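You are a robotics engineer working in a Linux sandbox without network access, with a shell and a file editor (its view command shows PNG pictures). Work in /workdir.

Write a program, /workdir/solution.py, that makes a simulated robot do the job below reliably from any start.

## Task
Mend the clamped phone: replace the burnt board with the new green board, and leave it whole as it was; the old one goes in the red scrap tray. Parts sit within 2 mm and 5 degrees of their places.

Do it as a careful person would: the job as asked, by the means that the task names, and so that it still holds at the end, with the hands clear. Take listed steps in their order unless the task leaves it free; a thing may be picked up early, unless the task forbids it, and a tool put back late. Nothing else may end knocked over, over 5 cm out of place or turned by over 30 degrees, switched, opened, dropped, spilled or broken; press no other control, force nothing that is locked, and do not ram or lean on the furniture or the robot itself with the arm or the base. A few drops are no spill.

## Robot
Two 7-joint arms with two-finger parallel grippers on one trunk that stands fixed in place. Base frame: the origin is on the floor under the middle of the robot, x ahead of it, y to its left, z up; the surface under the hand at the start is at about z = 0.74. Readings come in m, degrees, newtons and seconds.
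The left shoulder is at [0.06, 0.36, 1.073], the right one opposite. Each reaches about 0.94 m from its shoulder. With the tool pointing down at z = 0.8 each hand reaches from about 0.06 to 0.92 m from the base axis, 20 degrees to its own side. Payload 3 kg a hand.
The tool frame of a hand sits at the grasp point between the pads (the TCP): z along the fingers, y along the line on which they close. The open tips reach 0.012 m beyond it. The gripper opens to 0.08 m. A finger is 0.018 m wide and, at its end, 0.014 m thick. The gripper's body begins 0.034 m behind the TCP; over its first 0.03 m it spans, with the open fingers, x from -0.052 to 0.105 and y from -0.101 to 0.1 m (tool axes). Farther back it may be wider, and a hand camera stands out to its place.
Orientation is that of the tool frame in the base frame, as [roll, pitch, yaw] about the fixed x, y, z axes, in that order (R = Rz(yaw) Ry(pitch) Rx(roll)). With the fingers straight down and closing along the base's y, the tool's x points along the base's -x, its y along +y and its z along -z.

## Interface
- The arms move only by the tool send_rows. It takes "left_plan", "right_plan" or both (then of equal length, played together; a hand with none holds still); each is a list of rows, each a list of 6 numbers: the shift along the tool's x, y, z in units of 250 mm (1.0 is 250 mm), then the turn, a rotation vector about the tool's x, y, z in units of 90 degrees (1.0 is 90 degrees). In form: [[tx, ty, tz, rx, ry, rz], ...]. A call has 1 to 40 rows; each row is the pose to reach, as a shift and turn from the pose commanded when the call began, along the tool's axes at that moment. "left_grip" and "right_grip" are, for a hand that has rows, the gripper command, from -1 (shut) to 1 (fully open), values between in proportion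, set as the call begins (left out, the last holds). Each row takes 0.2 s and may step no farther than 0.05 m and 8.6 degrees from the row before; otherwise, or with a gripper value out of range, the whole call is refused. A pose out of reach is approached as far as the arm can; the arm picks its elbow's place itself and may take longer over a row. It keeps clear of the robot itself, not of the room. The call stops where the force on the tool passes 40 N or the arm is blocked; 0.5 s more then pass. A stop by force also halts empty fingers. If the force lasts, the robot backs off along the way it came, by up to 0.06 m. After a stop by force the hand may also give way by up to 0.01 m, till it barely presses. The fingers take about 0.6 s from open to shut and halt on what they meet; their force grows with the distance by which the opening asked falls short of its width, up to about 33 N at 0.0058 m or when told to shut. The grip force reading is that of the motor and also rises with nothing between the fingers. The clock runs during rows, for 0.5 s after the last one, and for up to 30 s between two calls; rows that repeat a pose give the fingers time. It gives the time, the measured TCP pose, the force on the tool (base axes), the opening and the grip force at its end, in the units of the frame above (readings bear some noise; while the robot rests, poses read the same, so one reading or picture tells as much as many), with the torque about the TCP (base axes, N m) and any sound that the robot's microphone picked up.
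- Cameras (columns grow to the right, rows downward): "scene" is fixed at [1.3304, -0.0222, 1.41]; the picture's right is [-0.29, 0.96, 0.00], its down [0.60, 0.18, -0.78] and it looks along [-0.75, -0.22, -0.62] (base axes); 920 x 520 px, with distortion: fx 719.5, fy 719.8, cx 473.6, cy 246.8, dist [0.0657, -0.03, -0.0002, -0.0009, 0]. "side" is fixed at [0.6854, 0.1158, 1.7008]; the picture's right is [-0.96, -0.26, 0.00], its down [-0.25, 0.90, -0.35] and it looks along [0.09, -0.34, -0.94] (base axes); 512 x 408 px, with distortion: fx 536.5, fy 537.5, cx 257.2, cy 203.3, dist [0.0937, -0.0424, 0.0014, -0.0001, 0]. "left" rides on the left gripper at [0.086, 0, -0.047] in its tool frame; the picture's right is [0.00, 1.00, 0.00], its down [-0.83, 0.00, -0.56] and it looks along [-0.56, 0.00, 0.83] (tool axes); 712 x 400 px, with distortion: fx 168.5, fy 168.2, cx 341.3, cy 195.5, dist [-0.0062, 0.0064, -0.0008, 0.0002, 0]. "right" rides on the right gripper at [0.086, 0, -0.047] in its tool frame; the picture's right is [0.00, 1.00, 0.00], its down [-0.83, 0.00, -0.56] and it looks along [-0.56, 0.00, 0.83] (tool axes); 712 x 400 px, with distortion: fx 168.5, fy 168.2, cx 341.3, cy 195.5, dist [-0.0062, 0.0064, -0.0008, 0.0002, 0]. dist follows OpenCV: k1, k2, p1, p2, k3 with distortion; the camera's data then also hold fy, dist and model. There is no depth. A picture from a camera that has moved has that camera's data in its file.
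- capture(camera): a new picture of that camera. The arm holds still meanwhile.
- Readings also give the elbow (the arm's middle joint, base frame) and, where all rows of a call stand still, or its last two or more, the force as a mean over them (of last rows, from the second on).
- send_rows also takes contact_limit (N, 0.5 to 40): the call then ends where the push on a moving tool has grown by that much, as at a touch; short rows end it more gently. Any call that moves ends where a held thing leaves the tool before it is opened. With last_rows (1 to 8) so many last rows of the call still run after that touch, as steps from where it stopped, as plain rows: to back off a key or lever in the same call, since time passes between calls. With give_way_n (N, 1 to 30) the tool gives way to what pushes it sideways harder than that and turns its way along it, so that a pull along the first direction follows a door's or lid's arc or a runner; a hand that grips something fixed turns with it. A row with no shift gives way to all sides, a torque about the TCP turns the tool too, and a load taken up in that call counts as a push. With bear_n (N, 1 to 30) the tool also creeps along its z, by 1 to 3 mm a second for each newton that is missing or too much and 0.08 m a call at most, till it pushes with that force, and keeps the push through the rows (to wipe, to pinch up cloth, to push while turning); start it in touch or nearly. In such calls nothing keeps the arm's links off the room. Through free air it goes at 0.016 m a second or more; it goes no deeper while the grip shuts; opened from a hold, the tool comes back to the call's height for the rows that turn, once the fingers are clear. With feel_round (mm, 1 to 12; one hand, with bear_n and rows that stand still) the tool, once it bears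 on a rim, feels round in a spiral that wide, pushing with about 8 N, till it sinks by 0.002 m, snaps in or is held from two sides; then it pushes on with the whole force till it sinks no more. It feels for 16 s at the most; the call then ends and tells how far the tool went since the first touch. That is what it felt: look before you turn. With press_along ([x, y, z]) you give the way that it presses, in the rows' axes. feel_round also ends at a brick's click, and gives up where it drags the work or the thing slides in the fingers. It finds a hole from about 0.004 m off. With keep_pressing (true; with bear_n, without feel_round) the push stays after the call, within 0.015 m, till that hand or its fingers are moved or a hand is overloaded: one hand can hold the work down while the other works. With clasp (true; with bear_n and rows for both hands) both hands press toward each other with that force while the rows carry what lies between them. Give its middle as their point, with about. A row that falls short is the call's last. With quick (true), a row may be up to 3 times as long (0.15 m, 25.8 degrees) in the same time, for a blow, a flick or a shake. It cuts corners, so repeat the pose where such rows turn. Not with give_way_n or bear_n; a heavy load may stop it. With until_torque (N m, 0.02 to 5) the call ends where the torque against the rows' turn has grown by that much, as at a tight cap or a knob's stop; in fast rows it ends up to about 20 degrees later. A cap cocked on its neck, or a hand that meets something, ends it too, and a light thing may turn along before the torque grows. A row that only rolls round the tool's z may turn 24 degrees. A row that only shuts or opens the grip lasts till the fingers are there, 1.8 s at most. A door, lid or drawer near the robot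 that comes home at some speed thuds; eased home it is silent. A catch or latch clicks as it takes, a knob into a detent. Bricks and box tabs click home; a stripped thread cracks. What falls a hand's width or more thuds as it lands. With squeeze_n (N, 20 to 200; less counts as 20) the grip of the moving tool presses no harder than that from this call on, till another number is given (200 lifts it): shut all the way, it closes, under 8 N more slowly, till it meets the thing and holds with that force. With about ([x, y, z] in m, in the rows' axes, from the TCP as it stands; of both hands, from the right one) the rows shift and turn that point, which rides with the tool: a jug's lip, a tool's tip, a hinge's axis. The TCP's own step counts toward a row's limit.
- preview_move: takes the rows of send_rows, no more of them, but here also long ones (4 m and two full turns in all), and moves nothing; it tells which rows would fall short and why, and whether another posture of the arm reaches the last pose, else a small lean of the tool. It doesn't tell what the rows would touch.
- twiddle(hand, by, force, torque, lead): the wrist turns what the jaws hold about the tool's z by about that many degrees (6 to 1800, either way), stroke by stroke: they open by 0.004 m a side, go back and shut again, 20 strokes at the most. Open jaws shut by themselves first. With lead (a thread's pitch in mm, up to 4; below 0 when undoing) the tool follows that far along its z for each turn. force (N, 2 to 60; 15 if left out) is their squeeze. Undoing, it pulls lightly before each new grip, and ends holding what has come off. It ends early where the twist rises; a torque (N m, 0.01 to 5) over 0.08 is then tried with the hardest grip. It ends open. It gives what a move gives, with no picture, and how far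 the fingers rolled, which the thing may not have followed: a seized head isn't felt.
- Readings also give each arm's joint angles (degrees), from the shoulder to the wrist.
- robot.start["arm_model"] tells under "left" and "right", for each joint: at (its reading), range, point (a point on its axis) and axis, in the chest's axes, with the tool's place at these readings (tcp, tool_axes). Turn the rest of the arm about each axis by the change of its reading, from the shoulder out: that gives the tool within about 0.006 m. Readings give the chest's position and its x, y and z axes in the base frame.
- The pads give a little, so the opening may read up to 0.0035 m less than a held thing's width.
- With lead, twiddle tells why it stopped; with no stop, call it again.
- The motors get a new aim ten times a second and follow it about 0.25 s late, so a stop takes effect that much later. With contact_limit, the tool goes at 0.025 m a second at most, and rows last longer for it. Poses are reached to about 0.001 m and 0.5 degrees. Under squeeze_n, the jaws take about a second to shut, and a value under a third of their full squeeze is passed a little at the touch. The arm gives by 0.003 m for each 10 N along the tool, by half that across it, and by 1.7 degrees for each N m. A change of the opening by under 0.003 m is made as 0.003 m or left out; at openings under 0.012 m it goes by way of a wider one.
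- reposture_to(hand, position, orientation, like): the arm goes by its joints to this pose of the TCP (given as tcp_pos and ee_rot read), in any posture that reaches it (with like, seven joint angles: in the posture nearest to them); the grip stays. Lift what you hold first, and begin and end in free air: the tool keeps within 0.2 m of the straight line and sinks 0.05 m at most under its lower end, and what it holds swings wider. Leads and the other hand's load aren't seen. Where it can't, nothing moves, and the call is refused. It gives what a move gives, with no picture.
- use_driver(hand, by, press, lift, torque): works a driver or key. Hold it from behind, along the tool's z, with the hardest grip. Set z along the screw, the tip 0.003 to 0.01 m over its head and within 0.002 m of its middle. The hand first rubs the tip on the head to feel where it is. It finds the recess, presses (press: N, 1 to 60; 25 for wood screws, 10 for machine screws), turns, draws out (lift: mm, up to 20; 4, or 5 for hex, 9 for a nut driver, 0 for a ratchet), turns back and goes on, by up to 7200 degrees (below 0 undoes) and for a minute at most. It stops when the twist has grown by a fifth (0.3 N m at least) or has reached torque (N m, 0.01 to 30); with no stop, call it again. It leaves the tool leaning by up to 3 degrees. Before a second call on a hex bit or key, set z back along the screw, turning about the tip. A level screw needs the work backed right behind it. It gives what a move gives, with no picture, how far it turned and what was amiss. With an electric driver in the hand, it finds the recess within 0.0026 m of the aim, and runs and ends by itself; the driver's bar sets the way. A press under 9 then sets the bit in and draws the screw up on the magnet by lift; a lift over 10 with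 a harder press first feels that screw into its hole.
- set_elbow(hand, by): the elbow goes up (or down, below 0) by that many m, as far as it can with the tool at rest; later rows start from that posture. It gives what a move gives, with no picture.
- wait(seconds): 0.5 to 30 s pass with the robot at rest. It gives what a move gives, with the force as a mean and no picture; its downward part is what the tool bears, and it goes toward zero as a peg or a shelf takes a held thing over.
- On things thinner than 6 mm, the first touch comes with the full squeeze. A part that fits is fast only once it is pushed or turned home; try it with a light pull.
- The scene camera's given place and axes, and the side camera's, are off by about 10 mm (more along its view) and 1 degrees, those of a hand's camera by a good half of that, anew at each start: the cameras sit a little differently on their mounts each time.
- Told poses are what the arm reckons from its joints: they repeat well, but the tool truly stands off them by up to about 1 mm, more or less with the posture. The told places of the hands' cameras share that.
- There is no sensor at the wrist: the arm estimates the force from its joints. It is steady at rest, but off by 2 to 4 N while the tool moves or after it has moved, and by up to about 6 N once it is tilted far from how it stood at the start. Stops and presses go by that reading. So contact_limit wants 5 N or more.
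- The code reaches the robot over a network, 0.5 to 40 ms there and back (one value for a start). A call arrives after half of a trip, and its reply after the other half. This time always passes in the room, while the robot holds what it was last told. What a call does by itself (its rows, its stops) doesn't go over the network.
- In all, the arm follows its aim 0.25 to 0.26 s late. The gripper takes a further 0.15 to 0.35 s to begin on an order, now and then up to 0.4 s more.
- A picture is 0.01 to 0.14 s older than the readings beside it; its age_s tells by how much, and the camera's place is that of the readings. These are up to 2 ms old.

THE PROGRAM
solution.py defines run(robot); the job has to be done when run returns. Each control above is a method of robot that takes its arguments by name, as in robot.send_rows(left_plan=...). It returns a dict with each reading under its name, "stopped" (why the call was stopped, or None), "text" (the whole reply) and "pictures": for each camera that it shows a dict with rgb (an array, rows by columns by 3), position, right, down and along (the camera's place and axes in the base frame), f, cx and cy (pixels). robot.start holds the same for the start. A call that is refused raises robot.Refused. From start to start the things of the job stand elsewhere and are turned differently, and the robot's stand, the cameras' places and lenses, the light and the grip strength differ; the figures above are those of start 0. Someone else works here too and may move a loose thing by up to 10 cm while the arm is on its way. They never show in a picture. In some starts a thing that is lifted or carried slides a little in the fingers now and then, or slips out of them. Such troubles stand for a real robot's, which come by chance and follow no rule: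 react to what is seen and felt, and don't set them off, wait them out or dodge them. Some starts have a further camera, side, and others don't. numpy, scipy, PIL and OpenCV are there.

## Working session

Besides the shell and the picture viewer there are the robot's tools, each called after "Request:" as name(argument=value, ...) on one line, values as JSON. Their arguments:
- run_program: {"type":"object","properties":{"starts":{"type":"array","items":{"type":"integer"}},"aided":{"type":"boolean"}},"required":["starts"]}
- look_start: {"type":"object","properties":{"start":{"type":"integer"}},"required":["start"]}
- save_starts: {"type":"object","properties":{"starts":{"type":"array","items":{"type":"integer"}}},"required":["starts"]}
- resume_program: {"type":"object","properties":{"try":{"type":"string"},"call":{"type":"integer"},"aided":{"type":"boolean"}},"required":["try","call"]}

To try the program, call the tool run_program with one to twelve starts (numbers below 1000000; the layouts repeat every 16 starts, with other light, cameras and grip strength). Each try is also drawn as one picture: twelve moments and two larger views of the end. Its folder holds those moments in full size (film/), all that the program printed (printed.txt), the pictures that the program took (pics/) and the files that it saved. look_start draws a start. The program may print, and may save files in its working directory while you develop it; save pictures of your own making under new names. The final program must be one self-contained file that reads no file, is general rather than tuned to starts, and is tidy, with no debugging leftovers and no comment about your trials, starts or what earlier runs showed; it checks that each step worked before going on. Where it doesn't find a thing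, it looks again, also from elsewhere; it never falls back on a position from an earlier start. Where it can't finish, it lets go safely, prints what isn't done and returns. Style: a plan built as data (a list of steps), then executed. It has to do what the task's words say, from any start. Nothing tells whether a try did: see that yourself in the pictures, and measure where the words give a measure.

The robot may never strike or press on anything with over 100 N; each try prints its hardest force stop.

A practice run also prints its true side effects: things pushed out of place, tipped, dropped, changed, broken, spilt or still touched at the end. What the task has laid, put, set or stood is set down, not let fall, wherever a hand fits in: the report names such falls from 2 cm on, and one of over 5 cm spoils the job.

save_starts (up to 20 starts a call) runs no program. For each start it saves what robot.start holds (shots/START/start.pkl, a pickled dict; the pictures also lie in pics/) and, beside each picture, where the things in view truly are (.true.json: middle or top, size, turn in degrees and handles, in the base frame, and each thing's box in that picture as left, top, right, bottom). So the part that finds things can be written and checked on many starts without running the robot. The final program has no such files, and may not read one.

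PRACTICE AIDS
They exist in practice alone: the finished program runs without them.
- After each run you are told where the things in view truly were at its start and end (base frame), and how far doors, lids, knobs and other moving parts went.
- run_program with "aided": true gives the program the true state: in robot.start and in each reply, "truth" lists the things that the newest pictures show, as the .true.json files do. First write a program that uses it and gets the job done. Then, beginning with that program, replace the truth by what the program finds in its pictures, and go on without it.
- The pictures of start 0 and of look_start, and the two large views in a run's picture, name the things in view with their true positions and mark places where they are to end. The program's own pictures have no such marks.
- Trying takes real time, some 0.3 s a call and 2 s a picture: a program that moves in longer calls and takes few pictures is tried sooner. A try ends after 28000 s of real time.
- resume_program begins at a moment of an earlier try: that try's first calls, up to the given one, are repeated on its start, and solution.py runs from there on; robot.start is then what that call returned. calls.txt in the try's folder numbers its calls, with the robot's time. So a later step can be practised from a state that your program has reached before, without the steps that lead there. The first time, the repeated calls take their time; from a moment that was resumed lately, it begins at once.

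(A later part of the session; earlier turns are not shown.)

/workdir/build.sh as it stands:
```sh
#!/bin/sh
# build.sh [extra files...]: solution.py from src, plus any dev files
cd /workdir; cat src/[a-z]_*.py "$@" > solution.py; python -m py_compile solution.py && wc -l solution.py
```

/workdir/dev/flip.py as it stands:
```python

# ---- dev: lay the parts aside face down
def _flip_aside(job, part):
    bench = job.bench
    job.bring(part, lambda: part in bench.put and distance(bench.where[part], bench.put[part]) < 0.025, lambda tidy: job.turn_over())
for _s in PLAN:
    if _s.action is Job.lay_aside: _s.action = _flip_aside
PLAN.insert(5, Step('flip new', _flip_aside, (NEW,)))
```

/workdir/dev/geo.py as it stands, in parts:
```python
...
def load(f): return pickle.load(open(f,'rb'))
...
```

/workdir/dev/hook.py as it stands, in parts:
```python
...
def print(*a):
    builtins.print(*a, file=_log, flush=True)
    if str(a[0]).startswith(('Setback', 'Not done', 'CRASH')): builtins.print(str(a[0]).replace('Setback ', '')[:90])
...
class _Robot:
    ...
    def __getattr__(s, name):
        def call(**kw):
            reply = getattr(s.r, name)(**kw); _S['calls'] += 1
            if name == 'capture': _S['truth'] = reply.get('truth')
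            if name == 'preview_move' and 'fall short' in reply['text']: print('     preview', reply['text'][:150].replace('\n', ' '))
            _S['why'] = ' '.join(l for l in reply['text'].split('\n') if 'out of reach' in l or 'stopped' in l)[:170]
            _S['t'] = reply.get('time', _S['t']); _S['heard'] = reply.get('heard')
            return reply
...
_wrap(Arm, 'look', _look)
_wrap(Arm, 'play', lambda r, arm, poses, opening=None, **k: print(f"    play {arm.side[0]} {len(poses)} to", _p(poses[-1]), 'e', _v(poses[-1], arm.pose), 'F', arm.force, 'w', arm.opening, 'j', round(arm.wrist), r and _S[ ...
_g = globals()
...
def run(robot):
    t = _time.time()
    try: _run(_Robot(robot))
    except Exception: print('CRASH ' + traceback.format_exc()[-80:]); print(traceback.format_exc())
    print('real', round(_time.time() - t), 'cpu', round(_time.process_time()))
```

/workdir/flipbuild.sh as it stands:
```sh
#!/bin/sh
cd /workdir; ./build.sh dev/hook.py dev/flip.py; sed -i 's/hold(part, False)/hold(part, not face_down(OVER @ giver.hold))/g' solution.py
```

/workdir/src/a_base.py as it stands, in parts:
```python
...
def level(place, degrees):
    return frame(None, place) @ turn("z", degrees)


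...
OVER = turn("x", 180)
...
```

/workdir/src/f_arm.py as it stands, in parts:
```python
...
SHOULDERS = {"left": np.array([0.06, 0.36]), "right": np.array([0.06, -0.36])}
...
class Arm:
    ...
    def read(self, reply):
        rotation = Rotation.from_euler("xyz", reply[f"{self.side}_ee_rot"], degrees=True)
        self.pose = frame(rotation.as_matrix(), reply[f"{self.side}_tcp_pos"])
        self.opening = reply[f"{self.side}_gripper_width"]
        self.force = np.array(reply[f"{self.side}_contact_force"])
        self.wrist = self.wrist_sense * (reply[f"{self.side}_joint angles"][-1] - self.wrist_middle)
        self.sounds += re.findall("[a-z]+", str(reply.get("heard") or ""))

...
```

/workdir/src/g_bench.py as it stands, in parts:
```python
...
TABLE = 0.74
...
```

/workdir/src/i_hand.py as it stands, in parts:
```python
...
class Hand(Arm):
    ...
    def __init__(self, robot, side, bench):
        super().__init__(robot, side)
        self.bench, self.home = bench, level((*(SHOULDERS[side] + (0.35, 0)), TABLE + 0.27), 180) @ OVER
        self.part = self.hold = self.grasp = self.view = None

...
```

Request:
run_program(starts=[33,35], aided=true)

```text
start 33: the program ran to its end; ended at 891 s after 468 calls; force stops 0; side effects: none; picture: runs/032_start33/film.png
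truly, at the start (base frame, m): new green board middle [0.714, -0.203, 0.758], turned -180.0 degrees; small screen middle [0.836, -0.231, 0.787], turned -180.0 degrees; keypad middle [0.836, -0.175, 0.789], turned -180.0 degrees; rear shell middle [0.836, -0.203, 0.781], turned -180.0 degrees; front cover middle [0.836, -0.203, 0.785], turned -180.0 degrees; scrap top [0.631, -0.203, 0.752], turned -180.0 degrees; red scrap tray middle [0.631, -0.203, 0.757], turned -180.0 degrees; phone vice middle [0.836, -0.203, 0.762], turned -180.0 degrees
truly, at the end (base frame, m): new green board middle [0.837, -0.203, 0.784], turned -180.0 degrees; small screen middle [0.837, -0.23, 0.787], turned -180.0 degrees; keypad middle [0.836, -0.175, 0.789], turned -180.0 degrees; rear shell middle [0.836, -0.203, 0.781], turned -180.0 degrees; front cover middle [0.836, -0.203, 0.785], turned -180.0 degrees; burnt board middle [0.631, -0.2, 0.754], turned -179.0 degrees; scrap top [0.631, -0.203, 0.752], turned -180.0 degrees; red scrap tray middle [0.631, -0.203, 0.757], turned -180.0 degrees
(take the keypad out): the arm stopped: stopped in row 17 (right hand): the arm was blocke
(take the screen out): the arm stopped: stopped in row 13 (right hand): the arm was blocke
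(flip new): the arm stopped: stopped in row 10 (right hand): the arm was blocked (forearm

start 35: the program ran to its end; ended at 915 s after 476 calls; force stops 0; side effects: none; picture: runs/032_start35/film.png
truly, at the start (base frame, m): new green board middle [0.714, -0.203, 0.758], turned -180.0 degrees; small screen middle [0.836, -0.231, 0.787], turned -180.0 degrees; keypad middle [0.836, -0.175, 0.789], turned -180.0 degrees; rear shell middle [0.836, -0.203, 0.781], turned -180.0 degrees; front cover middle [0.836, -0.203, 0.785], turned -180.0 degrees; scrap top [0.631, -0.203, 0.752], turned -180.0 degrees; red scrap tray middle [0.631, -0.203, 0.757], turned -180.0 degrees
truly, at the end (base frame, m): new green board middle [0.835, -0.203, 0.784], turned -180.0 degrees; small screen middle [0.835, -0.231, 0.787], turned -180.0 degrees; keypad middle [0.835, -0.175, 0.789], turned 180.0 degrees; rear shell middle [0.836, -0.203, 0.781], turned -180.0 degrees; front cover middle [0.836, -0.203, 0.785], turned -180.0 degrees; burnt board middle [0.63, -0.201, 0.754], turned -180.0 degrees; scrap top [0.631, -0.203, 0.752], turned -180.0 degrees; red scrap tray middle [0.631, -0.203, 0.757], turned -180.0 degrees
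(take the keypad out): the arm stopped: stopped in row 15 (right hand): the arm was blocke
(take the screen out): the arm stopped: stopped in row 12 (right hand): the arm was blocke
(flip new): the arm stopped: stopped in row 9 (right hand): the arm was blocked (forearm o
```

```bash
cd /workdir && grep -B7 -A3 "^Setback" runs/032_start33/log.txt | cut -c1-330
```

```text
    play l 6 to [500.1 17.6 867.2 h33.4 t89.8] e -0.3 -0.4 0.1 0.1 0.0 0.0 F [2.3 0.5 0.7] w 0.0663 j -60  
    play l 1 to [500.2 17.6 867.1 h36.2 t89.8] e -0.1 0.3 0.5 -0.0 0.0 0.0 F [0.6 0.6 0.7] w 0.045 j -60  
    play r 1 to [500.1 -0.2 890.1 h-6.0 t90.0] e 0.2 0.2 -0.3 -0.0 0.0 0.1 F [-4.3  0.9 -1. ] w 0.0657 j 65  
    play r 6 to [500.1 -30.2 890.1 h-6.0 t90.0] e 0.2 -0.1 -0.5 -0.0 0.0 0.1 F [-4.   1.4 -1.7] w 0.0657 j 65  
    play r 22 to [500.2 -180.2 890.1 h90.0 t179.9] e -0.2 -0.2 -0.5 -0.1 0.2 0.2 F [-1.1  1.  -0.6] w 0.0657 j 154  
    play r 4 to [500.1 -180.3 940.2 h90.0 t179.9] e -0.2 -0.8 0.2 -0.1 0.2 0.2 F [-0.5  0.6  0.9] w 0.0657 j 157  
    play r 19 to [410.0 -360.0 1010.0 h180.0 t180.0] e -11.5 22.9 9.1 0.4 0.2 11.0 F [ 0.3 -0.1 -0.4] w 0.0657 j 78 stopped in row 17 (right hand): the arm was blocked; the commanded pose is now the measured one 
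Setback (take the keypad out): the arm stopped: stopped in row 17 (right hand): the arm was blocked; the commanded pose is now the measured one
 REGROUP
    play r 4 to [421.5 -337.1 1000.9 h169.0 t179.6] e 0.2 0.2 -0.0 0.0 0.0 0.0 F [-0.3  0.  -0.6] w 0.0657 j 78  
    play l 1 to [500.2 17.6 867.1 h36.2 t89.8] e -0.1 0.0 0.2 -0.0 0.0 0.0 F [ 2.3  0.  -0.2] w 0.045 j -60  
--
    play l 6 to [500.2 20.1 912.2 h84.6 t89.9] e 0.0 0.3 0.1 -0.1 -0.1 0.0 F [ 0.7  0.3 -1.1] w 0.066 j -66  
    play l 1 to [500.1 20.1 912.2 h84.5 t89.9] e 0.1 0.3 0.1 0.0 -0.1 0.0 F [ 0.2  0.6 -1.2] w 0.045 j -65  
    play r 1 to [500.0 0.2 889.8 h148.6 t90.0] e -0.5 -0.1 0.3 -0.1 -0.0 0.0 F [-3.4  0.1 -0.1] w 0.0657 j 66  
    play r 6 to [500.0 -29.8 889.8 h148.6 t90.0] e -1.0 -0.5 0.2 -0.0 0.0 0.0 F [-2.6  0.5  0.7] w 0.0657 j 66  
    play r 23 to [499.8 -179.8 889.8 h89.9 t180.0] e -0.1 0.2 -0.3 -0.5 0.1 -0.1 F [-0.3  1.1 -0.1] w 0.0657 j 151  
    play r 4 to [499.9 -179.8 939.9 h90.0 t179.8] e -0.2 0.5 0.4 0.0 -0.2 -0.0 F [ 0.3 -0.4 -0.3] w 0.0657 j 158  
    play r 19 to [410.0 -360.0 1010.0 h180.0 t180.0] e -32.5 65.5 25.9 0.2 -0.3 32.1 F [-0.2  0.9 -0.3] w 0.0657 j 109 stopped in row 13 (right hand): the arm was blocked (forearm on something outside); the commanded pose is now the measured one 
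Setback (take the screen out): the arm stopped: stopped in row 13 (right hand): the arm was blocked (forearm on something outside); the commanded pose is now the measured one
 REGROUP
    play r 4 to [442.5 -294.5 984.1 h147.9 t179.7] e 0.1 -0.1 -0.1 0.0 0.0 0.1 F [-0.2  0.9 -0.3] w 0.0657 j 109  
    play l 1 to [500.1 20.1 912.2 h84.5 t89.9] e -0.1 0.1 -0.3 0.0 -0.1 0.0 F [ 1.   1.5 -0.1] w 0.045 j -65  
--
    play l 6 to [499.7 17.6 867.2 h-64.4 t90.3] e 0.2 -0.0 0.4 -0.0 -0.1 0.0 F [ 0.4  0.3 -0.2] w 0.0639 j -62  
    play l 1 to [499.7 17.5 867.3 h-66.3 t90.3] e 0.1 -0.3 0.3 -0.1 -0.1 -0.0 F [0.9 0.1 0.3] w 0.0428 j -62  
    play r 1 to [499.9 0.0 890.0 h113.2 t90.0] e -0.0 0.4 0.4 -0.1 0.0 -0.0 F [-4.   1.7 -0.4] w 0.0639 j 68  
    play r 6 to [499.9 -30.0 890.0 h113.2 t90.0] e 0.2 0.1 0.7 -0.1 0.0 0.0 F [-3.9  1.1 -1.3] w 0.0639 j 67  
    play r 24 to [499.8 -180.0 890.0 h90.0 t180.0] e 0.0 0.3 -0.1 -0.2 -0.2 -0.0 F [-0.5  0.8 -0.4] w 0.0639 j 142  
    play r 4 to [499.9 -180.0 940.1 h90.0 t179.9] e -0.2 -0.4 0.2 -0.1 -0.0 0.1 F [-1.1  0.5 -0.8] w 0.0639 j 161  
    play r 19 to [410.0 -360.0 1010.0 h180.0 t180.0] e -51.9 105.1 41.2 0.1 -0.2 51.8 F [ 0.4  1.2 -0.6] w 0.0639 j 136 stopped in row 10 (right hand): the arm was blocked (forearm on something outside); the commanded pose is now the measured one 
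Setback (flip new): the arm stopped: stopped in row 10 (right hand): the arm was blocked (forearm on something outside); the commanded pose is now the measured one
 REGROUP
    play r 4 to [461.9 -254.9 968.8 h128.2 t179.8] e 0.1 -0.0 -0.0 0.0 0.0 0.0 F [ 0.4  1.2 -0.6] w 0.0639 j 136  
    play l 1 to [499.7 17.5 867.3 h-66.3 t90.3] e 0.1 -0.1 -0.0 -0.1 0.0 0.0 F [-0.7  0.7 -0.7] w 0.0428 j -62  
```

View /workdir/runs/032_start33/film.png

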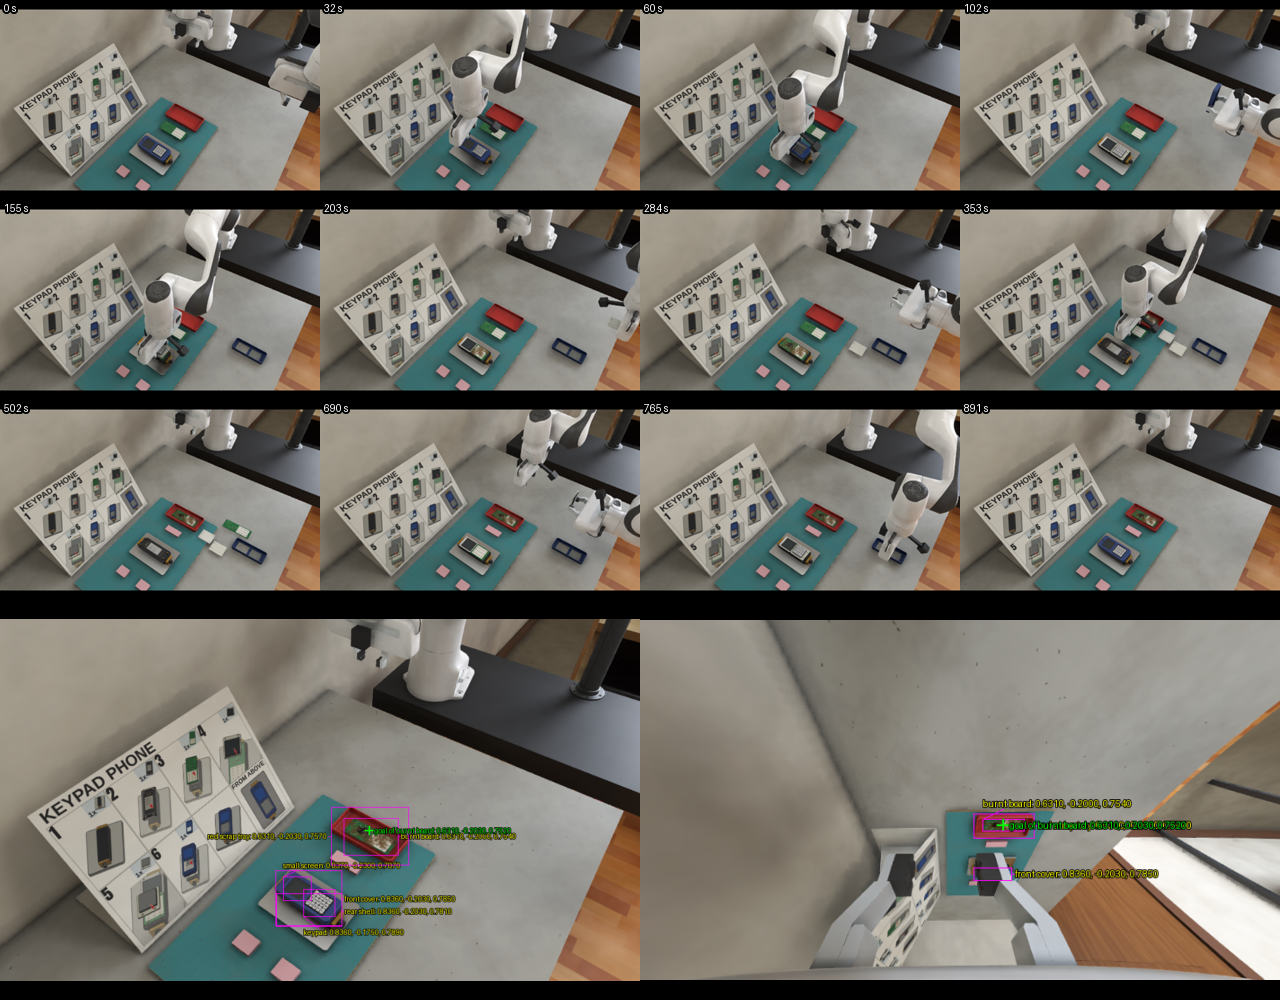

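```bash
cd /workdir && python - <<'EOF'
import json,numpy as np
for cam,pts in (('scene',[(335,133),(200,262),(20,440),(803,187),(828,510)]),('side',[(10,62),(140,66),(450,105)])):
    j=json.load(open(f'start0/pics/000_{cam}.json'))
    for u,v in pts:
        d=np.array(j['along'])+np.array(j['right'])*(u-j['cx'])/j['f']+np.array(j['down'])*(v-j['cy'])/j['f']
        p=np.array(j['position']); print(cam,u,v,(p+d*(0.74-p[2])/d[2]).round(3))
EOF
grep -n -E "call|TURN_OVER|Setback" runs/032_start33/log.txt | grep -A3 -B1 TURN_OVER | cut -c1-110 | head -30; sed -n 84,100p runs/032_start33/calls.txt | tr '\n' ';'
sed -i "s/'j', round(arm.wrist), r and/'j', round(arm.wrist), 'el', _S['reply'][arm.side + '_elbow'], r and/; s/_S\['why'\] = ' '/_S['reply'] = reply; _S['why'] = ' '/" dev/hook.py; grep -c "_elbow" dev/hook.py
```

```text
scene 335 133 [ 0.267 -0.61   0.74 ]
scene 200 262 [ 0.669 -0.636  0.74 ]
scene 20 440 [ 1.    -0.651  0.74 ]
scene 803 187 [0.209 0.219 0.74 ]
scene 828 510 [0.833 0.209 0.74 ]
side 10 62 [ 1.37  -0.404  0.74 ]
side 140 66 [ 1.101 -0.467  0.74 ]
side 450 105 [ 0.454 -0.544  0.74 ]
50:  look v010 call 37 t 62.7 [835.7 -204.0 822.2 h90.0 t179.9]
52: TURN_OVER
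56:  look v011 call 41 t 74.4 [499.5 -0.5 890.5 h-45.0 t90.0]
80:  look v012 call 64 t 132.4 [615.8 45.8 808.5 h90.1 t179.8]
84:  look v013 call 66 t 137.0 [829.7 -207.2 840.5 h90.1 t179.8]
--
101:  look v016 call 78 t 155.1 [836.8 -175.4 816.7 h90.2 t179.6]
103: TURN_OVER
107:  look v017 call 82 t 166.6 [500.3 -0.7 890.3 h-6.0 t90.0]
119:Setback (take the keypad out): the arm stopped: stopped in row 17 (right hand): the arm was blocked; the c
136:  look v018 call 108 t 228.9 [676.2 -53.9 802.6 h90.3 t179.9]
--
154:  look v021 call 120 t 243.9 [836.6 -231.5 817.3 h89.8 t179.9]
156: TURN_OVER
160:  look v022 call 124 t 255.6 [500.1 0.8 889.2 h-135.0 t90.0]
172:Setback (take the screen out): the arm stopped: stopped in row 13 (right hand): the arm was blocked (forea
189:  look v023 call 150 t 317.0 [656.9 -114.0 807.9 h89.9 t179.8]
--
235:  look v031 call 183 t 355.6 [714.3 -203.3 794.3 h90.2 t179.7]
237: TURN_OVER
241:  look v032 call 187 t 366.1 [499.7 -0.0 890.1 h-45.0 t90.0]
253:Setback (flip new): the arm stopped: stopped in row 10 (right hand): the arm was blocked (forearm on somet
270:  look v033 call 213 t 423.9 [546.7 -35.0 799.3 h90.0 t179.9]
--
291:  look v037 call 228 t 439.0 [546.0 -4.9 793.0 h89.9 t179.9]
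293: TURN_OVER
297:  look v038 call 232 t 449.1 [500.1 -0.2 889.8 h-129.0 t89.9]
321:  look v039 call 255 t 506.9 [545.9 -34.3 795.9 h90.3 t179.8]
325:  look v040 call 258 t 509.0 [545.5 -5.1 786.0 h90.8 t179.9]
--
84 172.4 s send_rows;85 177.3 s send_rows;86 179.0 s send_rows;87 180.7 s send_rows;88 181.6 s send_rows;89 183.3 s send_rows;90 188.2 s send_rows;91 189.6 s send_rows;92 194.2 s send_rows;93 195.5 s send_rows;94 196.2 s send_rows;95 198.0 s send_rows;96 203.1 s send_rows;97 204.4 s send_rows;98 204.5 s preview_move;99 208.6 s send_rows;100 210.0 s send_rows;1
```

```bash
cd /workdir && ./flipbuild.sh && echo "del PLAN[4:]" >> solution.py
```

```text
1662 solution.py
```

Request:
run_program(starts=[33], aided=true)

```text
start 33: the program ran to its end; ended at 316 s after 151 calls; force stops 0; side effects: none; picture: runs/033_start33/film.png
truly, at the start (base frame, m): new green board middle [0.714, -0.203, 0.758], turned -180.0 degrees; small screen middle [0.836, -0.231, 0.787], turned -180.0 degrees; keypad middle [0.836, -0.175, 0.789], turned -180.0 degrees; rear shell middle [0.836, -0.203, 0.781], turned -180.0 degrees; front cover middle [0.836, -0.203, 0.785], turned -180.0 degrees; scrap top [0.631, -0.203, 0.752], turned -180.0 degrees; red scrap tray middle [0.631, -0.203, 0.757], turned -180.0 degrees; phone vice middle [0.836, -0.203, 0.762], turned -180.0 degrees
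truly, at the end (base frame, m): new green board middle [0.714, -0.203, 0.758], turned -180.0 degrees; small screen middle [0.656, -0.083, 0.75], turned 180.0 degrees; keypad middle [0.676, -0.022, 0.743], turned 180.0 degrees; rear shell middle [0.836, -0.203, 0.781], turned -180.0 degrees; front cover middle [0.615, 0.075, 0.747], turned -180.0 degrees; burnt board middle [0.836, -0.203, 0.784], turned -180.0 degrees; scrap top [0.631, -0.203, 0.752], turned -180.0 degrees; red scrap tray middle [0.631, -0.203, 0.757], turned -180.0 degrees; phone vice middle [0.836, -0.203, 0.762], turned -180.0 degrees; repair job board middle [0.836, -0.213, 0.748], turned -180.0 degrees; repair leaflet middle [0.865, -0.482, 0.873], turned 180.0 degrees
(take the keypad out): the arm stopped: stopped in row 17 (right hand): the arm was blocke
(take the screen out): the arm stopped: stopped in row 12 (right hand): the arm was blocke
```

```bash
cd /workdir && grep -E "play|TURN|Done|Setback" runs/033_start33/log.txt | sed -E 's/ e .* j / j /' | awk '{k=$0} !/play/ || $3>8 {print}' | cut -c1-130 | head -75
```

```text
    play l 11 to [410.0 360.0 1010.0 h180.0 t180.0] j -47 el [-0.0329, 0.3709, 1.3861]  
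    play r 21 to [755.9 -232.3 926.8 h90.0 t180.0] j 145 el [0.31, -0.315, 1.278]  
    play r 15 to [814.1 -204.4 877.8 h150.1 t180.0] j 90 el [0.3611, -0.3149, 1.192]  
    play r 15 to [814.1 -204.4 877.8 h-149.9 t180.0] j 33 el [0.3652, -0.332, 1.1859]  
    play r 15 to [814.1 -204.4 877.8 h-89.9 t180.0] j -22 el [0.368, -0.3489, 1.18]  
    play r 36 to [828.2 -224.6 877.7 h89.5 t179.9] j 145 el [0.3649, -0.3071, 1.177]  
    play r 18 to [836.1 -223.2 782.7 h89.5 t179.9] j 145 el [0.3778, -0.3039, 1.122] stopped in row 12 (right hand): the force on 
Done: find the phone, the new board and the tray
 TURN_OVER
    play r 21 to [500.0 -180.0 890.0 h90.0 t180.0] j 158 el [0.166, -0.3161, 1.379]  
    play r 23 to [500.0 -30.0 890.0 h118.9 t90.0] j 62 el [0.2869, -0.3339, 1.306]  
    play l 19 to [499.4 195.7 913.0 h-89.8 t179.7] j -157 el [0.1471, 0.3311, 1.3859]  
    play l 23 to [500.0 45.7 912.7 h-152.7 t90.1] j -64 el [0.2751, 0.358, 1.3189]  
    play r 23 to [500.2 -179.9 889.9 h90.1 t180.0] j 158 el [0.1662, -0.319, 1.3791]  
    play r 18 to [410.0 -360.0 1010.0 h180.0 t180.0] j 55 el [-0.0301, -0.4172, 1.3822]  
    play l 24 to [499.3 195.6 912.8 h-89.8 t179.8] j -157 el [0.1471, 0.3311, 1.3859]  
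    play l 16 to [615.5 53.7 793.9 h-89.8 t179.8] j -157 el [0.274, 0.2101, 1.2688]  
    play l 9 to [615.5 53.7 751.9 h-89.8 t179.8] j -152 el [0.278, 0.1852, 1.2418]  
    play l 24 to [410.0 360.0 1010.0 h180.0 t180.0] j -60 el [-0.0281, 0.4459, 1.3759]  
    play r 28 to [616.2 46.3 808.6 h90.0 t180.0] j 162 el [0.2619, -0.1631, 1.238]  
Done: take the cover off
    play r 20 to [830.0 -207.4 840.9 h90.0 t180.0] j 139 el [0.3649, -0.27, 1.1459]  
    play r 18 to [825.1 -184.6 840.9 h180.0 t180.0] j 57 el [0.367, -0.2821, 1.151]  
    play r 19 to [836.0 -175.4 812.2 h89.9 t180.0] j 144 el [0.3731, -0.2689, 1.097]  
 TURN_OVER
    play r 21 to [500.0 -180.0 890.0 h90.0 t180.0] j 153 el [0.1601, -0.3018, 1.379]  
    play r 22 to [500.0 -30.0 890.0 h118.9 t90.0] j 64 el [0.27, -0.2739, 1.3082]  
    play l 19 to [500.2 199.4 868.3 h-90.0 t179.5] j -153 el [0.1761, 0.3081, 1.3738]  
    play l 22 to [500.2 49.4 867.3 h-47.6 t90.4] j -61 el [0.296, 0.323, 1.2961]  
    play r 23 to [500.0 -179.8 889.9 h90.0 t179.9] j 154 el [0.1599, -0.303, 1.379]  
    play r 19 to [410.0 -360.0 1010.0 h180.0 t180.0] j 81 el [0.0019, -0.4828, 1.3701] stopped in row 17 (right hand): the arm was
Setback (take the keypad out): the arm stopped: stopped in row 17 (right hand): the arm was blocked (forearm on something outside)
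    play l 22 to [500.4 199.3 868.5 h-90.0 t179.5] j -154 el [0.176, 0.309, 1.3739]  
    play l 18 to [676.1 -0.4 793.0 h-90.0 t179.9] j -159 el [0.299, 0.184, 1.2099]  
    play l 9 to [676.1 -0.4 751.0 h-90.0 t179.9] j -156 el [0.3039, 0.1719, 1.1818]  
    play l 28 to [410.0 360.0 1010.0 h180.0 t180.0] j -59 el [-0.029, 0.4408, 1.377]  
    play r 25 to [676.2 -52.6 802.6 h90.0 t180.0] j 144 el [0.271, -0.16, 1.2221]  
Done: take the keypad out
    play r 17 to [836.1 -260.6 840.8 h90.0 t180.0] j 132 el [0.367, -0.2741, 1.1422]  
 TURN_OVER
    play r 21 to [500.0 -180.0 890.0 h90.0 t180.0] j 149 el [0.1519, -0.2861, 1.3772]  
    play r 22 to [500.0 -30.0 890.0 h118.9 t90.0] j 66 el [0.2591, -0.243, 1.304]  
    play l 19 to [499.4 198.8 914.0 h-89.9 t179.7] j -155 el [0.1449, 0.3279, 1.3869]  
    play l 22 to [499.7 48.8 913.8 h-161.4 t90.1] j -65 el [0.259, 0.307, 1.326]  
    play r 22 to [500.1 -180.1 890.2 h90.0 t180.0] j 149 el [0.1509, -0.2841, 1.377]  
    play r 19 to [410.0 -360.0 1010.0 h180.0 t180.0] j 118 el [0.0671, -0.4869, 1.374] stopped in row 12 (right hand): the arm was
Setback (take the screen out): the arm stopped: stopped in row 12 (right hand): the arm was blocked (forearm on something outside)
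    play l 23 to [499.5 198.7 914.2 h-89.9 t179.7] j -155 el [0.144, 0.3278, 1.3872]  
    play l 22 to [656.3 -105.8 792.9 h-90.1 t179.9] j -164 el [0.279, 0.133, 1.1592]  
    play l 9 to [656.3 -105.8 758.9 h-90.1 t179.9] j -164 el [0.2839, 0.1308, 1.1371]  
    play l 31 to [410.0 360.0 1010.0 h180.0 t180.0] j -64 el [-0.026, 0.4739, 1.3669]  
    play r 19 to [656.3 -112.6 807.6 h89.9 t180.0] j 132 el [0.247, -0.1491, 1.2382]  
Done: take the screen out
```

```bash
cd /workdir && python - <<'EOF'
s=open('src/i_hand.py').read()
s=s.replace('level((*(SHOULDERS[side] + (0.35, 0)), TABLE + 0.27), 180) @ OVER','level((0.58, 0.92 * SHOULDERS[side][1], TABLE + 0.27), 180) @ OVER')
open('src/i_hand.py','w').write(s)
s=open('dev/hook.py').read()
s=s.replace("_S['reply'] = reply;","_S['reply'] = reply; _S['el'] = min(_S.get('el', 0), reply.get('right_elbow', (0, 0))[1]);")
s=s.replace("print('real', round(_time.time() - t),","print('elbow', _S['el'], 'real', round(_time.time() - t),")
open('dev/hook.py','w').write(s)
EOF
./flipbuild.sh; grep -E "measure|hunt|in_hand|GRASP" runs/032_start35/log.txt | cut -c1-170 | grep -E "t1[0-9][0-9]|GRASP" | head -50
```

```text
1662 solution.py
  hunt new board [714.4 -204.2 758.6 h89.4 t4.0] 0.76 [714.2 -154.8 754.9 h-89.2 t10.7] 0.39 [719.9 -178.9 797.3 h79.4 t126.6] 0.11 TRUE [0.714, -0.203, 0.758] foot [0.75
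 GRASP front cover Grasp(way=0, x=0, higher=0, pitch=0, room=7)
   measure front cover 1 [616.6 74.5 754.4 h-90.2 t180.0] 0.86 m 0.42  TRUE [0.616, 0.075, 0.747] foot [0.74, 0.753] h90 t180
 GRASP keypad Grasp(way=0, x=0, higher=0, pitch=0, room=7)
    play r 18 to [410.0 -360.0 1010.0 h180.0 t180.0] e -16.0 33.9 14.4 -0.1 -0.0 16.3 F [ 0.3 -1.3 -0.1] w 0.066 j 85 stopped in row 15 (right hand): the arm was blocked 
   measure keypad 1 [674.1 -27.0 746.8 h-90.6 t180.0] 0.96 m 0.75  TRUE [0.674, -0.025, 0.743] foot [0.74, 0.747] h90 t180
 GRASP screen Grasp(way=0, x=0, higher=0, pitch=0, room=7)
    play r 19 to [410.0 -360.0 1010.0 h180.0 t180.0] e -35.3 72.0 29.8 -0.3 0.1 36.2 F [-0.4 -0.5 -1.7] w 0.0658 j 112 stopped in row 12 (right hand): the arm was blocked
   measure screen 1 [655.0 -85.6 752.4 h-90.1 t180.0] 0.96 m 0.74  TRUE [0.655, -0.084, 0.75] foot [0.748, 0.752] h90 t180
 GRASP burnt board Grasp(way=0, x=0, higher=0, pitch=0, room=7)
 GRASP new board Grasp(way=0, x=0, higher=0, pitch=0, room=7)
    play r 18 to [410.0 -360.0 1010.0 h180.0 t180.0] e -53.0 106.5 41.9 -0.1 -0.0 52.4 F [ 0.2 -1.3 -1.3] w 0.0639 j 137 stopped in row 9 (right hand): the arm was blocke
   measure new board 1 [544.3 -6.3 742.9 h-90.1 t180.0] 0.88 m 0.66  TRUE [0.544, -0.005, 0.742] foot [0.74, 0.743] h90 t180
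   measure new board 1 [544.4 -6.2 742.8 h-90.1 t180.0] 0.9 m 0.7  TRUE [0.544, -0.005, 0.742] foot [0.74, 0.743] h90 t180
   measure new board 1 [544.4 -6.1 742.6 h-90.0 t180.0] 0.91 m 0.7  TRUE [0.544, -0.005, 0.742] foot [0.74, 0.743] h90 t180
 GRASP new board Grasp(way=180, x=0, higher=0, pitch=0, room=7)
   measure new board 1 [544.3 -6.3 742.8 h-90.1 t180.0] 0.82 m 0.59  TRUE [0.544, -0.005, 0.742] foot [0.74, 0.743] h90 t180
   measure new board 2 [544.4 -6.0 742.9 h-90.0 t180.0] 0.86 m 0.63  TRUE [0.544, -0.005, 0.742] foot [0.74, 0.743] h90 t180
  in_hand new board 0.6 0.6 0.9 0.1 0.2 0.1 0.77 [544.4 -6.1 783.1 h-90.1 t179.8] TRUE [0.544, -0.004, 0.782] foot [0.78, 0.783] h90 t180
 GRASP new board Grasp(way=0, x=0, higher=0, pitch=0, room=7)
   measure screen 1 [655.1 -85.3 752.5 h-90.2 t180.0] 0.95 m 0.74  TRUE [0.655, -0.084, 0.75] foot [0.748, 0.752] h90 t180
 GRASP screen Grasp(way=180, x=0, higher=0, pitch=0, room=7)
   measure screen 1 [654.8 -85.3 752.4 h-90.0 t180.0] 0.98 m 0.74  TRUE [0.655, -0.084, 0.75] foot [0.748, 0.752] h90 t180
   measure screen 2 [654.9 -85.3 752.3 h-90.1 t180.0] 0.94 m 0.7  TRUE [0.655, -0.084, 0.75] foot [0.748, 0.752] h90 t180
  in_hand screen -0.0 0.2 0.1 0.1 -0.1 0.1 0.91 [654.8 -85.0 784.4 h-90.2 t179.9] TRUE [0.654, -0.084, 0.782] foot [0.78, 0.784] h90 t180
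  in_hand screen -0.1 0.4 -4.1 -0.0 11.1 0.0 0.51 [499.1 3.8 890.6 h-88.3 t101.4] TRUE [0.499, 0.011, 0.89] foot [0.864, 0.917] h90 t90
 GRASP screen Grasp(way=0, x=0, higher=0, pitch=0, room=7)
   measure keypad 1 [674.2 -26.0 747.1 h-90.4 t180.0] 0.97 m 0.77  TRUE [0.674, -0.025, 0.743] foot [0.74, 0.747] h90 t180
 GRASP keypad Grasp(way=180, x=0, higher=0, pitch=0, room=7)
   measure keypad 1 [673.9 -26.3 747.2 h-90.3 t180.0] 0.95 m 0.69  TRUE [0.674, -0.025, 0.743] foot [0.74, 0.747] h90 t180
   measure keypad 2 [674.0 -26.0 747.4 h-90.5 t180.0] 0.93 m 0.67  TRUE [0.674, -0.025, 0.743] foot [0.74, 0.747] h90 t180
  in_hand keypad 0.0 0.4 0.3 -0.0 -0.1 -0.0 0.85 [674.1 -26.1 787.3 h-90.5 t179.9] TRUE [0.674, -0.025, 0.783] foot [0.78, 0.787] h90 t180
  hunt keypad [762.2 -31.4 740.0 h92.9 t0.0] 0.36 [804.2 -152.9 756.6 h-91.2 t177.9] 0.28 [804.5 -152.4 756.7 h90.1 t180.0] 0.23 TRUE [0.761, -0.03, 0.743] foot [0.74, 0.
  hunt keypad [761.4 -31.1 741.4 h93.1 t0.0] 0.49 [772.7 -38.8 749.1 h-177.5 t180.0] 0.07 [772.7 -38.7 749.1 h2.2 t180.0] 0.05 TRUE [0.761, -0.03, 0.743] foot [0.74, 0.74
 GRASP keypad Grasp(way=0, x=0, higher=0, pitch=0, room=7)
   measure front cover 1 [616.2 75.1 754.4 h-90.2 t180.0] 0.84 m 0.41  TRUE [0.616, 0.075, 0.747] foot [0.74, 0.753] h90 t180
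 GRASP front cover Grasp(way=180, x=0, higher=0, pitch=0, room=7)
   measure front cover 1 [616.4 75.3 754.3 h-90.2 t180.0] 0.82 m 0.35  TRUE [0.616, 0.075, 0.747] foot [0.74, 0.753] h90 t180
   measure front cover 2 [616.3 75.2 754.3 h-90.2 t180.0] 0.82 m 0.37  TRUE [0.616, 0.075, 0.747] foot [0.74, 0.753] h90 t180
  in_hand front cover 1.2 -0.2 1.3 0.1 1.7 0.7 0.68 [616.4 74.5 792.2 h-90.9 t178.3] TRUE [0.615, 0.076, 0.787] foot [0.78, 0.793] h90 t180
 GRASP front cover Grasp(way=0, x=0, higher=0, pitch=0, room=7)
```

Request:
run_program(starts=[33,36], aided=true)

```text
start 33: the program ran to its end; ended at 930 s after 494 calls; force stops 0; side effects: none; picture: runs/034_start33/film.png
truly, at the start (base frame, m): new green board middle [0.714, -0.203, 0.758], turned -180.0 degrees; small screen middle [0.836, -0.231, 0.787], turned -180.0 degrees; keypad middle [0.836, -0.175, 0.789], turned -180.0 degrees; rear shell middle [0.836, -0.203, 0.781], turned -180.0 degrees; front cover middle [0.836, -0.203, 0.785], turned -180.0 degrees; scrap top [0.631, -0.203, 0.752], turned -180.0 degrees; red scrap tray middle [0.631, -0.203, 0.757], turned -180.0 degrees; phone vice middle [0.836, -0.203, 0.762], turned -180.0 degrees
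truly, at the end (base frame, m): new green board middle [0.837, -0.202, 0.784], turned 180.0 degrees; small screen middle [0.837, -0.23, 0.787], turned -180.0 degrees; keypad middle [0.836, -0.175, 0.789], turned -180.0 degrees; rear shell middle [0.836, -0.203, 0.781], turned -180.0 degrees; front cover middle [0.836, -0.203, 0.785], turned -180.0 degrees; burnt board middle [0.631, -0.201, 0.754], turned 180.0 degrees; scrap top [0.631, -0.203, 0.752], turned -180.0 degrees; red scrap tray middle [0.631, -0.203, 0.757], turned -180.0 degrees; repair leaflet middle [0.865, -0.482, 0.873], turned 180.0 degrees; phone vice middle [0.836, -0.203, 0.762], turned -180.0 degrees; repair job board middle [0.836, -0.213, 0.748], turned -180.0 degrees
(put the burnt board in the scrap tray): the tray has moved

start 36: the program ran to its end; ended at 907 s after 466 calls; force stops 0; side effects: none; picture: runs/034_start36/film.png
truly, at the start (base frame, m): new green board middle [0.714, -0.203, 0.758], turned -180.0 degrees; small screen middle [0.836, -0.231, 0.787], turned -180.0 degrees; keypad middle [0.836, -0.175, 0.789], turned -180.0 degrees; rear shell middle [0.836, -0.203, 0.781], turned -180.0 degrees; front cover middle [0.836, -0.203, 0.785], turned -180.0 degrees; scrap top [0.618, -0.197, 0.752], turned -170.0 degrees; red scrap tray middle [0.618, -0.197, 0.757], turned -170.0 degrees; repair leaflet middle [0.83, -0.476, 0.873], turned 178.0 degrees; phone vice middle [0.836, -0.203, 0.762], turned -180.0 degrees; repair job board middle [0.836, -0.213, 0.748], turned -180.0 degrees
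truly, at the end (base frame, m): new green board middle [0.836, -0.202, 0.784], turned -180.0 degrees; small screen middle [0.836, -0.231, 0.787], turned 180.0 degrees; keypad middle [0.836, -0.175, 0.789], turned 180.0 degrees; rear shell middle [0.836, -0.203, 0.781], turned -180.0 degrees; front cover middle [0.836, -0.203, 0.785], turned -180.0 degrees; burnt board middle [0.618, -0.196, 0.754], turned -171.0 degrees; scrap top [0.618, -0.197, 0.752], turned -170.0 degrees; red scrap tray middle [0.618, -0.197, 0.757], turned -170.0 degrees; repair leaflet middle [0.83, -0.476, 0.873], turned 178.0 degrees; phone vice middle [0.836, -0.203, 0.762], turned -180.0 degrees; repair job board middle [0.836, -0.213, 0.748], turned -180.0 degrees
```

```bash
cd /workdir && tail -qn1 runs/034_*/log.txt; grep -B12 -A3 "^Setback" runs/034_start33/log.txt | cut -c1-200; grep -h in_hand runs/03[24]_*/log.txt | awk '{n=NF} {print}' | grep -E "t(8|9|10)[0-9]\.[0-9]\] " | cut -c1-150
```

```text
elbow -0.3581 real 742 cpu 23
elbow -0.3611 real 735 cpu 30
   measure burnt board 2 [836.3 -202.9 782.5 h89.7 t0.0] 0.8 m 0.41 seat 0.2 0.2 -0.4 0.0 -0.0 -0.2 TRUE [0.836, -0.203, 0.784] foot [0.782, 0.785] h90 t0
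    play r 3 to [836.3 -202.9 802.7 h89.7 t180.0] e 0.1 -0.2 -0.4 0.0 0.0 0.2 F [-0.3  0.8 -0.8] w 0.0577 j 134 el [0.367, -0.2499, 1.0911]  
    play r 4 to [836.3 -202.9 794.7 h89.7 t180.0] e 0.4 0.3 -0.6 0.0 0.0 0.2 F [-0.4  0.  -0.7] w 0.0577 j 135 el [0.368, -0.2521, 1.0849]  
    play r 1 to [836.3 -202.9 794.7 h89.7 t180.0] e 0.6 0.3 -0.4 0.0 0.0 -0.3 F [-0.2 -0.2 -0.6] w 0.0428 j 134 el [0.368, -0.2521, 1.0849]  
    play r 7 to [836.3 -202.9 806.7 h89.7 t180.0] e 0.1 0.0 0.3 0.0 0.0 -0.3 F [-0.4 -0.5 -0.8] w 0.0428 j 134 el [0.3669, -0.2501, 1.0928]  
    play r 3 to [836.3 -202.9 816.1 h89.8 t180.0] e 0.3 0.6 -0.3 -0.0 0.0 -0.2 F [-0.6 -0.1 -1.1] w 0.0428 j 134 el [0.366, -0.249, 1.098]  
    play r 4 to [836.3 -202.9 816.1 h89.8 t180.0] e 0.3 0.6 -0.2 -0.0 0.0 -0.2 F [-0.6 -0.1 -1.1] w 0.0428 j 134 el [0.366, -0.249, 1.098]  
  look v026 call 156 t 322.8 [836.9 -202.6 816.3 h90.0 t180.0]
  in_hand burnt board -0.2 0.1 -0.5 0.1 -0.1 -0.0 0.85 [836.8 -203.4 803.6 h89.7 t0.2] TRUE [0.836, -0.203, 0.805] foot [0.804, 0.807] h90 t0
    play r 14 to [632.9 -201.9 795.2 h90.2 t180.0] e -0.6 -0.2 0.1 -0.0 -0.0 0.2 F [ 0.9 -0.4 -0.9] w 0.0428 j 119 el [0.243, -0.1539, 1.2481]  
  look v027 call 158 t 326.2 [632.7 -202.5 795.1 h90.0 t180.0]
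  in_hand burnt board 0.1 0.1 -0.2 0.1 -0.2 0.0 0.85 [632.6 -203.0 782.7 h89.7 t0.2] TRUE [0.632, -0.203, 0.784] foot [0.783, 0.786] h90 t0
Setback (put the burnt board in the scrap tray): the tray has moved
 REGROUP
    play l 4 to [580.1 331.2 1010.2 h179.9 t180.0] e -0.5 0.1 -0.0 0.0 -0.1 0.1 F [ 1.   0.  -0.9] w 0.0542 j -48 el [0.1401, 0.3569, 1.3898]  
    play r 1 to [632.8 -202.1 795.1 h90.1 t180.0] e -0.3 -0.1 0.0 -0.0 -0.0 0.1 F [ 0.9 -0.3 -0.9] w 0.0428 j 119 el [0.243, -0.1539, 1.2481]  
  in_hand front cover 0.8 0.6 -0.5 -0.0 -0.8 -0.3 0.47 [498.8 14.8 891.2 h-71.8 t90.8] TRUE [0.499, 0.008, 0.891] foot [0.831, 0.951] h90 t90
  in_hand keypad -0.4 0.5 0.0 -0.0 -0.2 0.0 0.64 [499.8 12.4 889.6 h-11.7 t90.1] TRUE [0.5, 0.009, 0.89] foot [0.863, 0.917] h90 t90
  in_hand screen -0.5 0.5 -0.2 0.1 0.3 -0.0 0.81 [499.7 14.4 888.9 h81.7 t89.6] TRUE [0.5, 0.012, 0.889] foot [0.863, 0.916] h90 t90
  in_hand new board 0.7 0.4 -0.5 0.1 0.1 0.3 0.75 [499.3 12.1 890.3 h-122.3 t90.2] TRUE [0.499, 0.01, 0.89] foot [0.835, 0.945] h90 t90
  in_hand new board 0.1 0.0 1.2 -0.0 0.1 -0.1 0.77 [500.1 9.5 889.8 h-1.5 t90.0] TRUE [0.5, 0.01, 0.89] foot [0.835, 0.945] h90 t90
  in_hand screen -0.0 0.0 -3.7 0.0 12.1 -0.1 0.53 [500.1 4.0 890.8 h-90.8 t102.0] TRUE [0.5, 0.01, 0.891] foot [0.864, 0.917] h90 t90
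  in_hand keypad -1.5 0.1 -0.9 -0.0 1.4 -0.0 0.38 [499.8 8.4 891.4 h-84.1 t91.4] TRUE [0.5, 0.013, 0.89] foot [0.863, 0.917] h90 t90
  in_hand front cover 0.2 0.7 0.9 -0.1 0.2 0.2 0.59 [499.3 4.3 890.3 h-122.1 t90.3] TRUE [0.5, 0.01, 0.89] foot [0.83, 0.95] h90 t90
  in_hand front cover 0.6 0.4 -0.2 0.2 -0.9 -0.2 0.55 [499.2 14.4 891.0 h-76.5 t91.2] TRUE [0.499, 0.009, 0.891] foot [0.831, 0.951] h90 t90
  in_hand keypad -0.3 0.7 0.0 0.0 -0.5 0.1 0.6 [499.6 12.3 889.9 h-91.0 t90.7] TRUE [0.499, 0.01, 0.89] foot [0.863, 0.917] h90 t90
  in_hand screen -0.3 0.2 -0.5 0.0 0.4 -0.1 0.82 [500.5 14.0 890.6 h54.2 t89.7] TRUE [0.5, 0.012, 0.891] foot [0.864, 0.918] h90 t90
  in_hand new board 0.1 0.6 0.0 0.0 -0.3 0.1 0.72 [499.8 11.6 889.8 h-130.5 t90.3] TRUE [0.499, 0.01, 0.89] foot [0.835, 0.945] h90 t90
  in_hand new board 0.0 0.5 0.6 -0.0 0.1 0.1 0.68 [499.8 9.5 890.4 h132.1 t89.9] TRUE [0.499, 0.011, 0.89] foot [0.835, 0.945] h90 t90
  in_hand screen -0.1 0.4 -4.1 -0.0 11.1 0.0 0.51 [499.1 3.8 890.6 h-88.3 t101.4] TRUE [0.499, 0.011, 0.89] foot [0.864, 0.917] h90 t90
  in_hand keypad -1.4 -1.2 -1.7 0.1 0.8 -0.0 0.36 [500.9 6.5 891.6 h-73.7 t90.9] TRUE [0.499, 0.012, 0.89] foot [0.863, 0.917] h90 t90
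  in_hand front cover -0.2 1.4 -1.2 -0.0 -2.0 0.2 0.57 [498.4 3.2 889.8 h179.1 t90.0] TRUE [0.499, 0.01, 0.89] foot [0.83, 0.95] h90 t90
  in_hand front cover 0.8 0.4 -0.5 0.0 -0.9 -0.3 0.46 [499.7 15.6 891.3 h-76.7 t91.2] TRUE [0.5, 0.009, 0.891] foot [0.831, 0.951] h90 t90
  in_hand keypad -0.3 0.2 -0.2 -0.0 -0.4 -0.1 0.63 [499.7 13.0 889.8 h-114.9 t90.4] TRUE [0.5, 0.01, 0.89] foot [0.863, 0.917] h90 t90
  in_hand screen -0.2 0.2 -0.8 0.0 0.1 -0.0 0.81 [499.8 13.4 890.7 h-54.0 t90.3] TRUE [0.5, 0.011, 0.891] foot [0.865, 0.918] h90 t90
  in_hand new board -0.1 0.1 -0.8 0.1 0.0 0.1 0.75 [499.9 12.8 890.0 h116.9 t89.6] TRUE [0.499, 0.011, 0.89] foot [0.835, 0.945] h90 t90
  in_hand new board 0.1 0.0 1.3 0.0 0.1 0.1 0.76 [500.4 9.2 890.2 h168.4 t90.0] TRUE [0.5, 0.01, 0.89] foot [0.835, 0.946] h90 t90
  in_hand screen -0.1 0.1 -3.6 -0.0 11.2 -0.0 0.52 [499.8 3.5 889.7 h-87.5 t101.2] TRUE [0.5, 0.01, 0.889] foot [0.863, 0.916] h90 t90
  in_hand keypad -2.3 0.1 -1.4 -0.1 0.9 -0.0 0.37 [500.2 7.1 891.7 h-101.5 t91.1] TRUE [0.5, 0.013, 0.89] foot [0.863, 0.917] h90 t90
  in_hand front cover 0.7 0.1 1.5 -0.1 -1.5 -0.1 0.55 [499.7 4.7 889.5 h88.6 t88.7] TRUE [0.5, 0.01, 0.889] foot [0.829, 0.949] h90 t90
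  in_hand front cover 1.2 0.2 0.2 -0.0 -1.4 -0.1 0.65 [500.0 15.4 891.8 h-74.0 t91.4] TRUE [0.5, 0.01, 0.892] foot [0.832, 0.952] h90 t90
  in_hand keypad 0.4 0.3 0.3 0.0 -0.4 -0.0 0.71 [499.5 12.7 889.6 h-101.5 t90.4] TRUE [0.499, 0.01, 0.89] foot [0.863, 0.917] h91 t90
  in_hand screen -0.2 0.0 -0.3 0.0 0.0 -0.3 0.79 [499.4 12.6 889.5 h68.5 t89.8] TRUE [0.499, 0.011, 0.89] foot [0.864, 0.917] h90 t90
  in_hand new board -0.4 0.2 -0.3 -0.1 -0.2 -0.2 0.79 [499.4 12.2 888.9 h4.8 t90.0] TRUE [0.499, 0.011, 0.89] foot [0.835, 0.945] h90 t90
  in_hand new board 0.2 0.1 0.5 -0.1 0.2 0.4 0.76 [500.1 9.9 890.4 h-179.3 t90.0] TRUE [0.5, 0.011, 0.891] foot [0.836, 0.946] h90 t90
  in_hand screen -0.0 -0.1 -3.9 0.0 8.7 0.1 0.53 [499.7 4.5 890.3 h-90.7 t98.7] TRUE [0.499, 0.011, 0.891] foot [0.864, 0.917] h90 t90
  in_hand keypad -2.9 -0.3 -3.7 0.0 0.5 0.0 0.45 [500.1 4.7 893.0 h-102.3 t91.1] TRUE [0.499, 0.012, 0.891] foot [0.864, 0.918] h90 t91
  in_hand front cover 0.4 0.1 -0.1 0.0 -0.4 0.1 0.63 [499.4 3.2 889.2 h100.6 t89.3] TRUE [0.499, 0.01, 0.89] foot [0.829, 0.95] h90 t90
```

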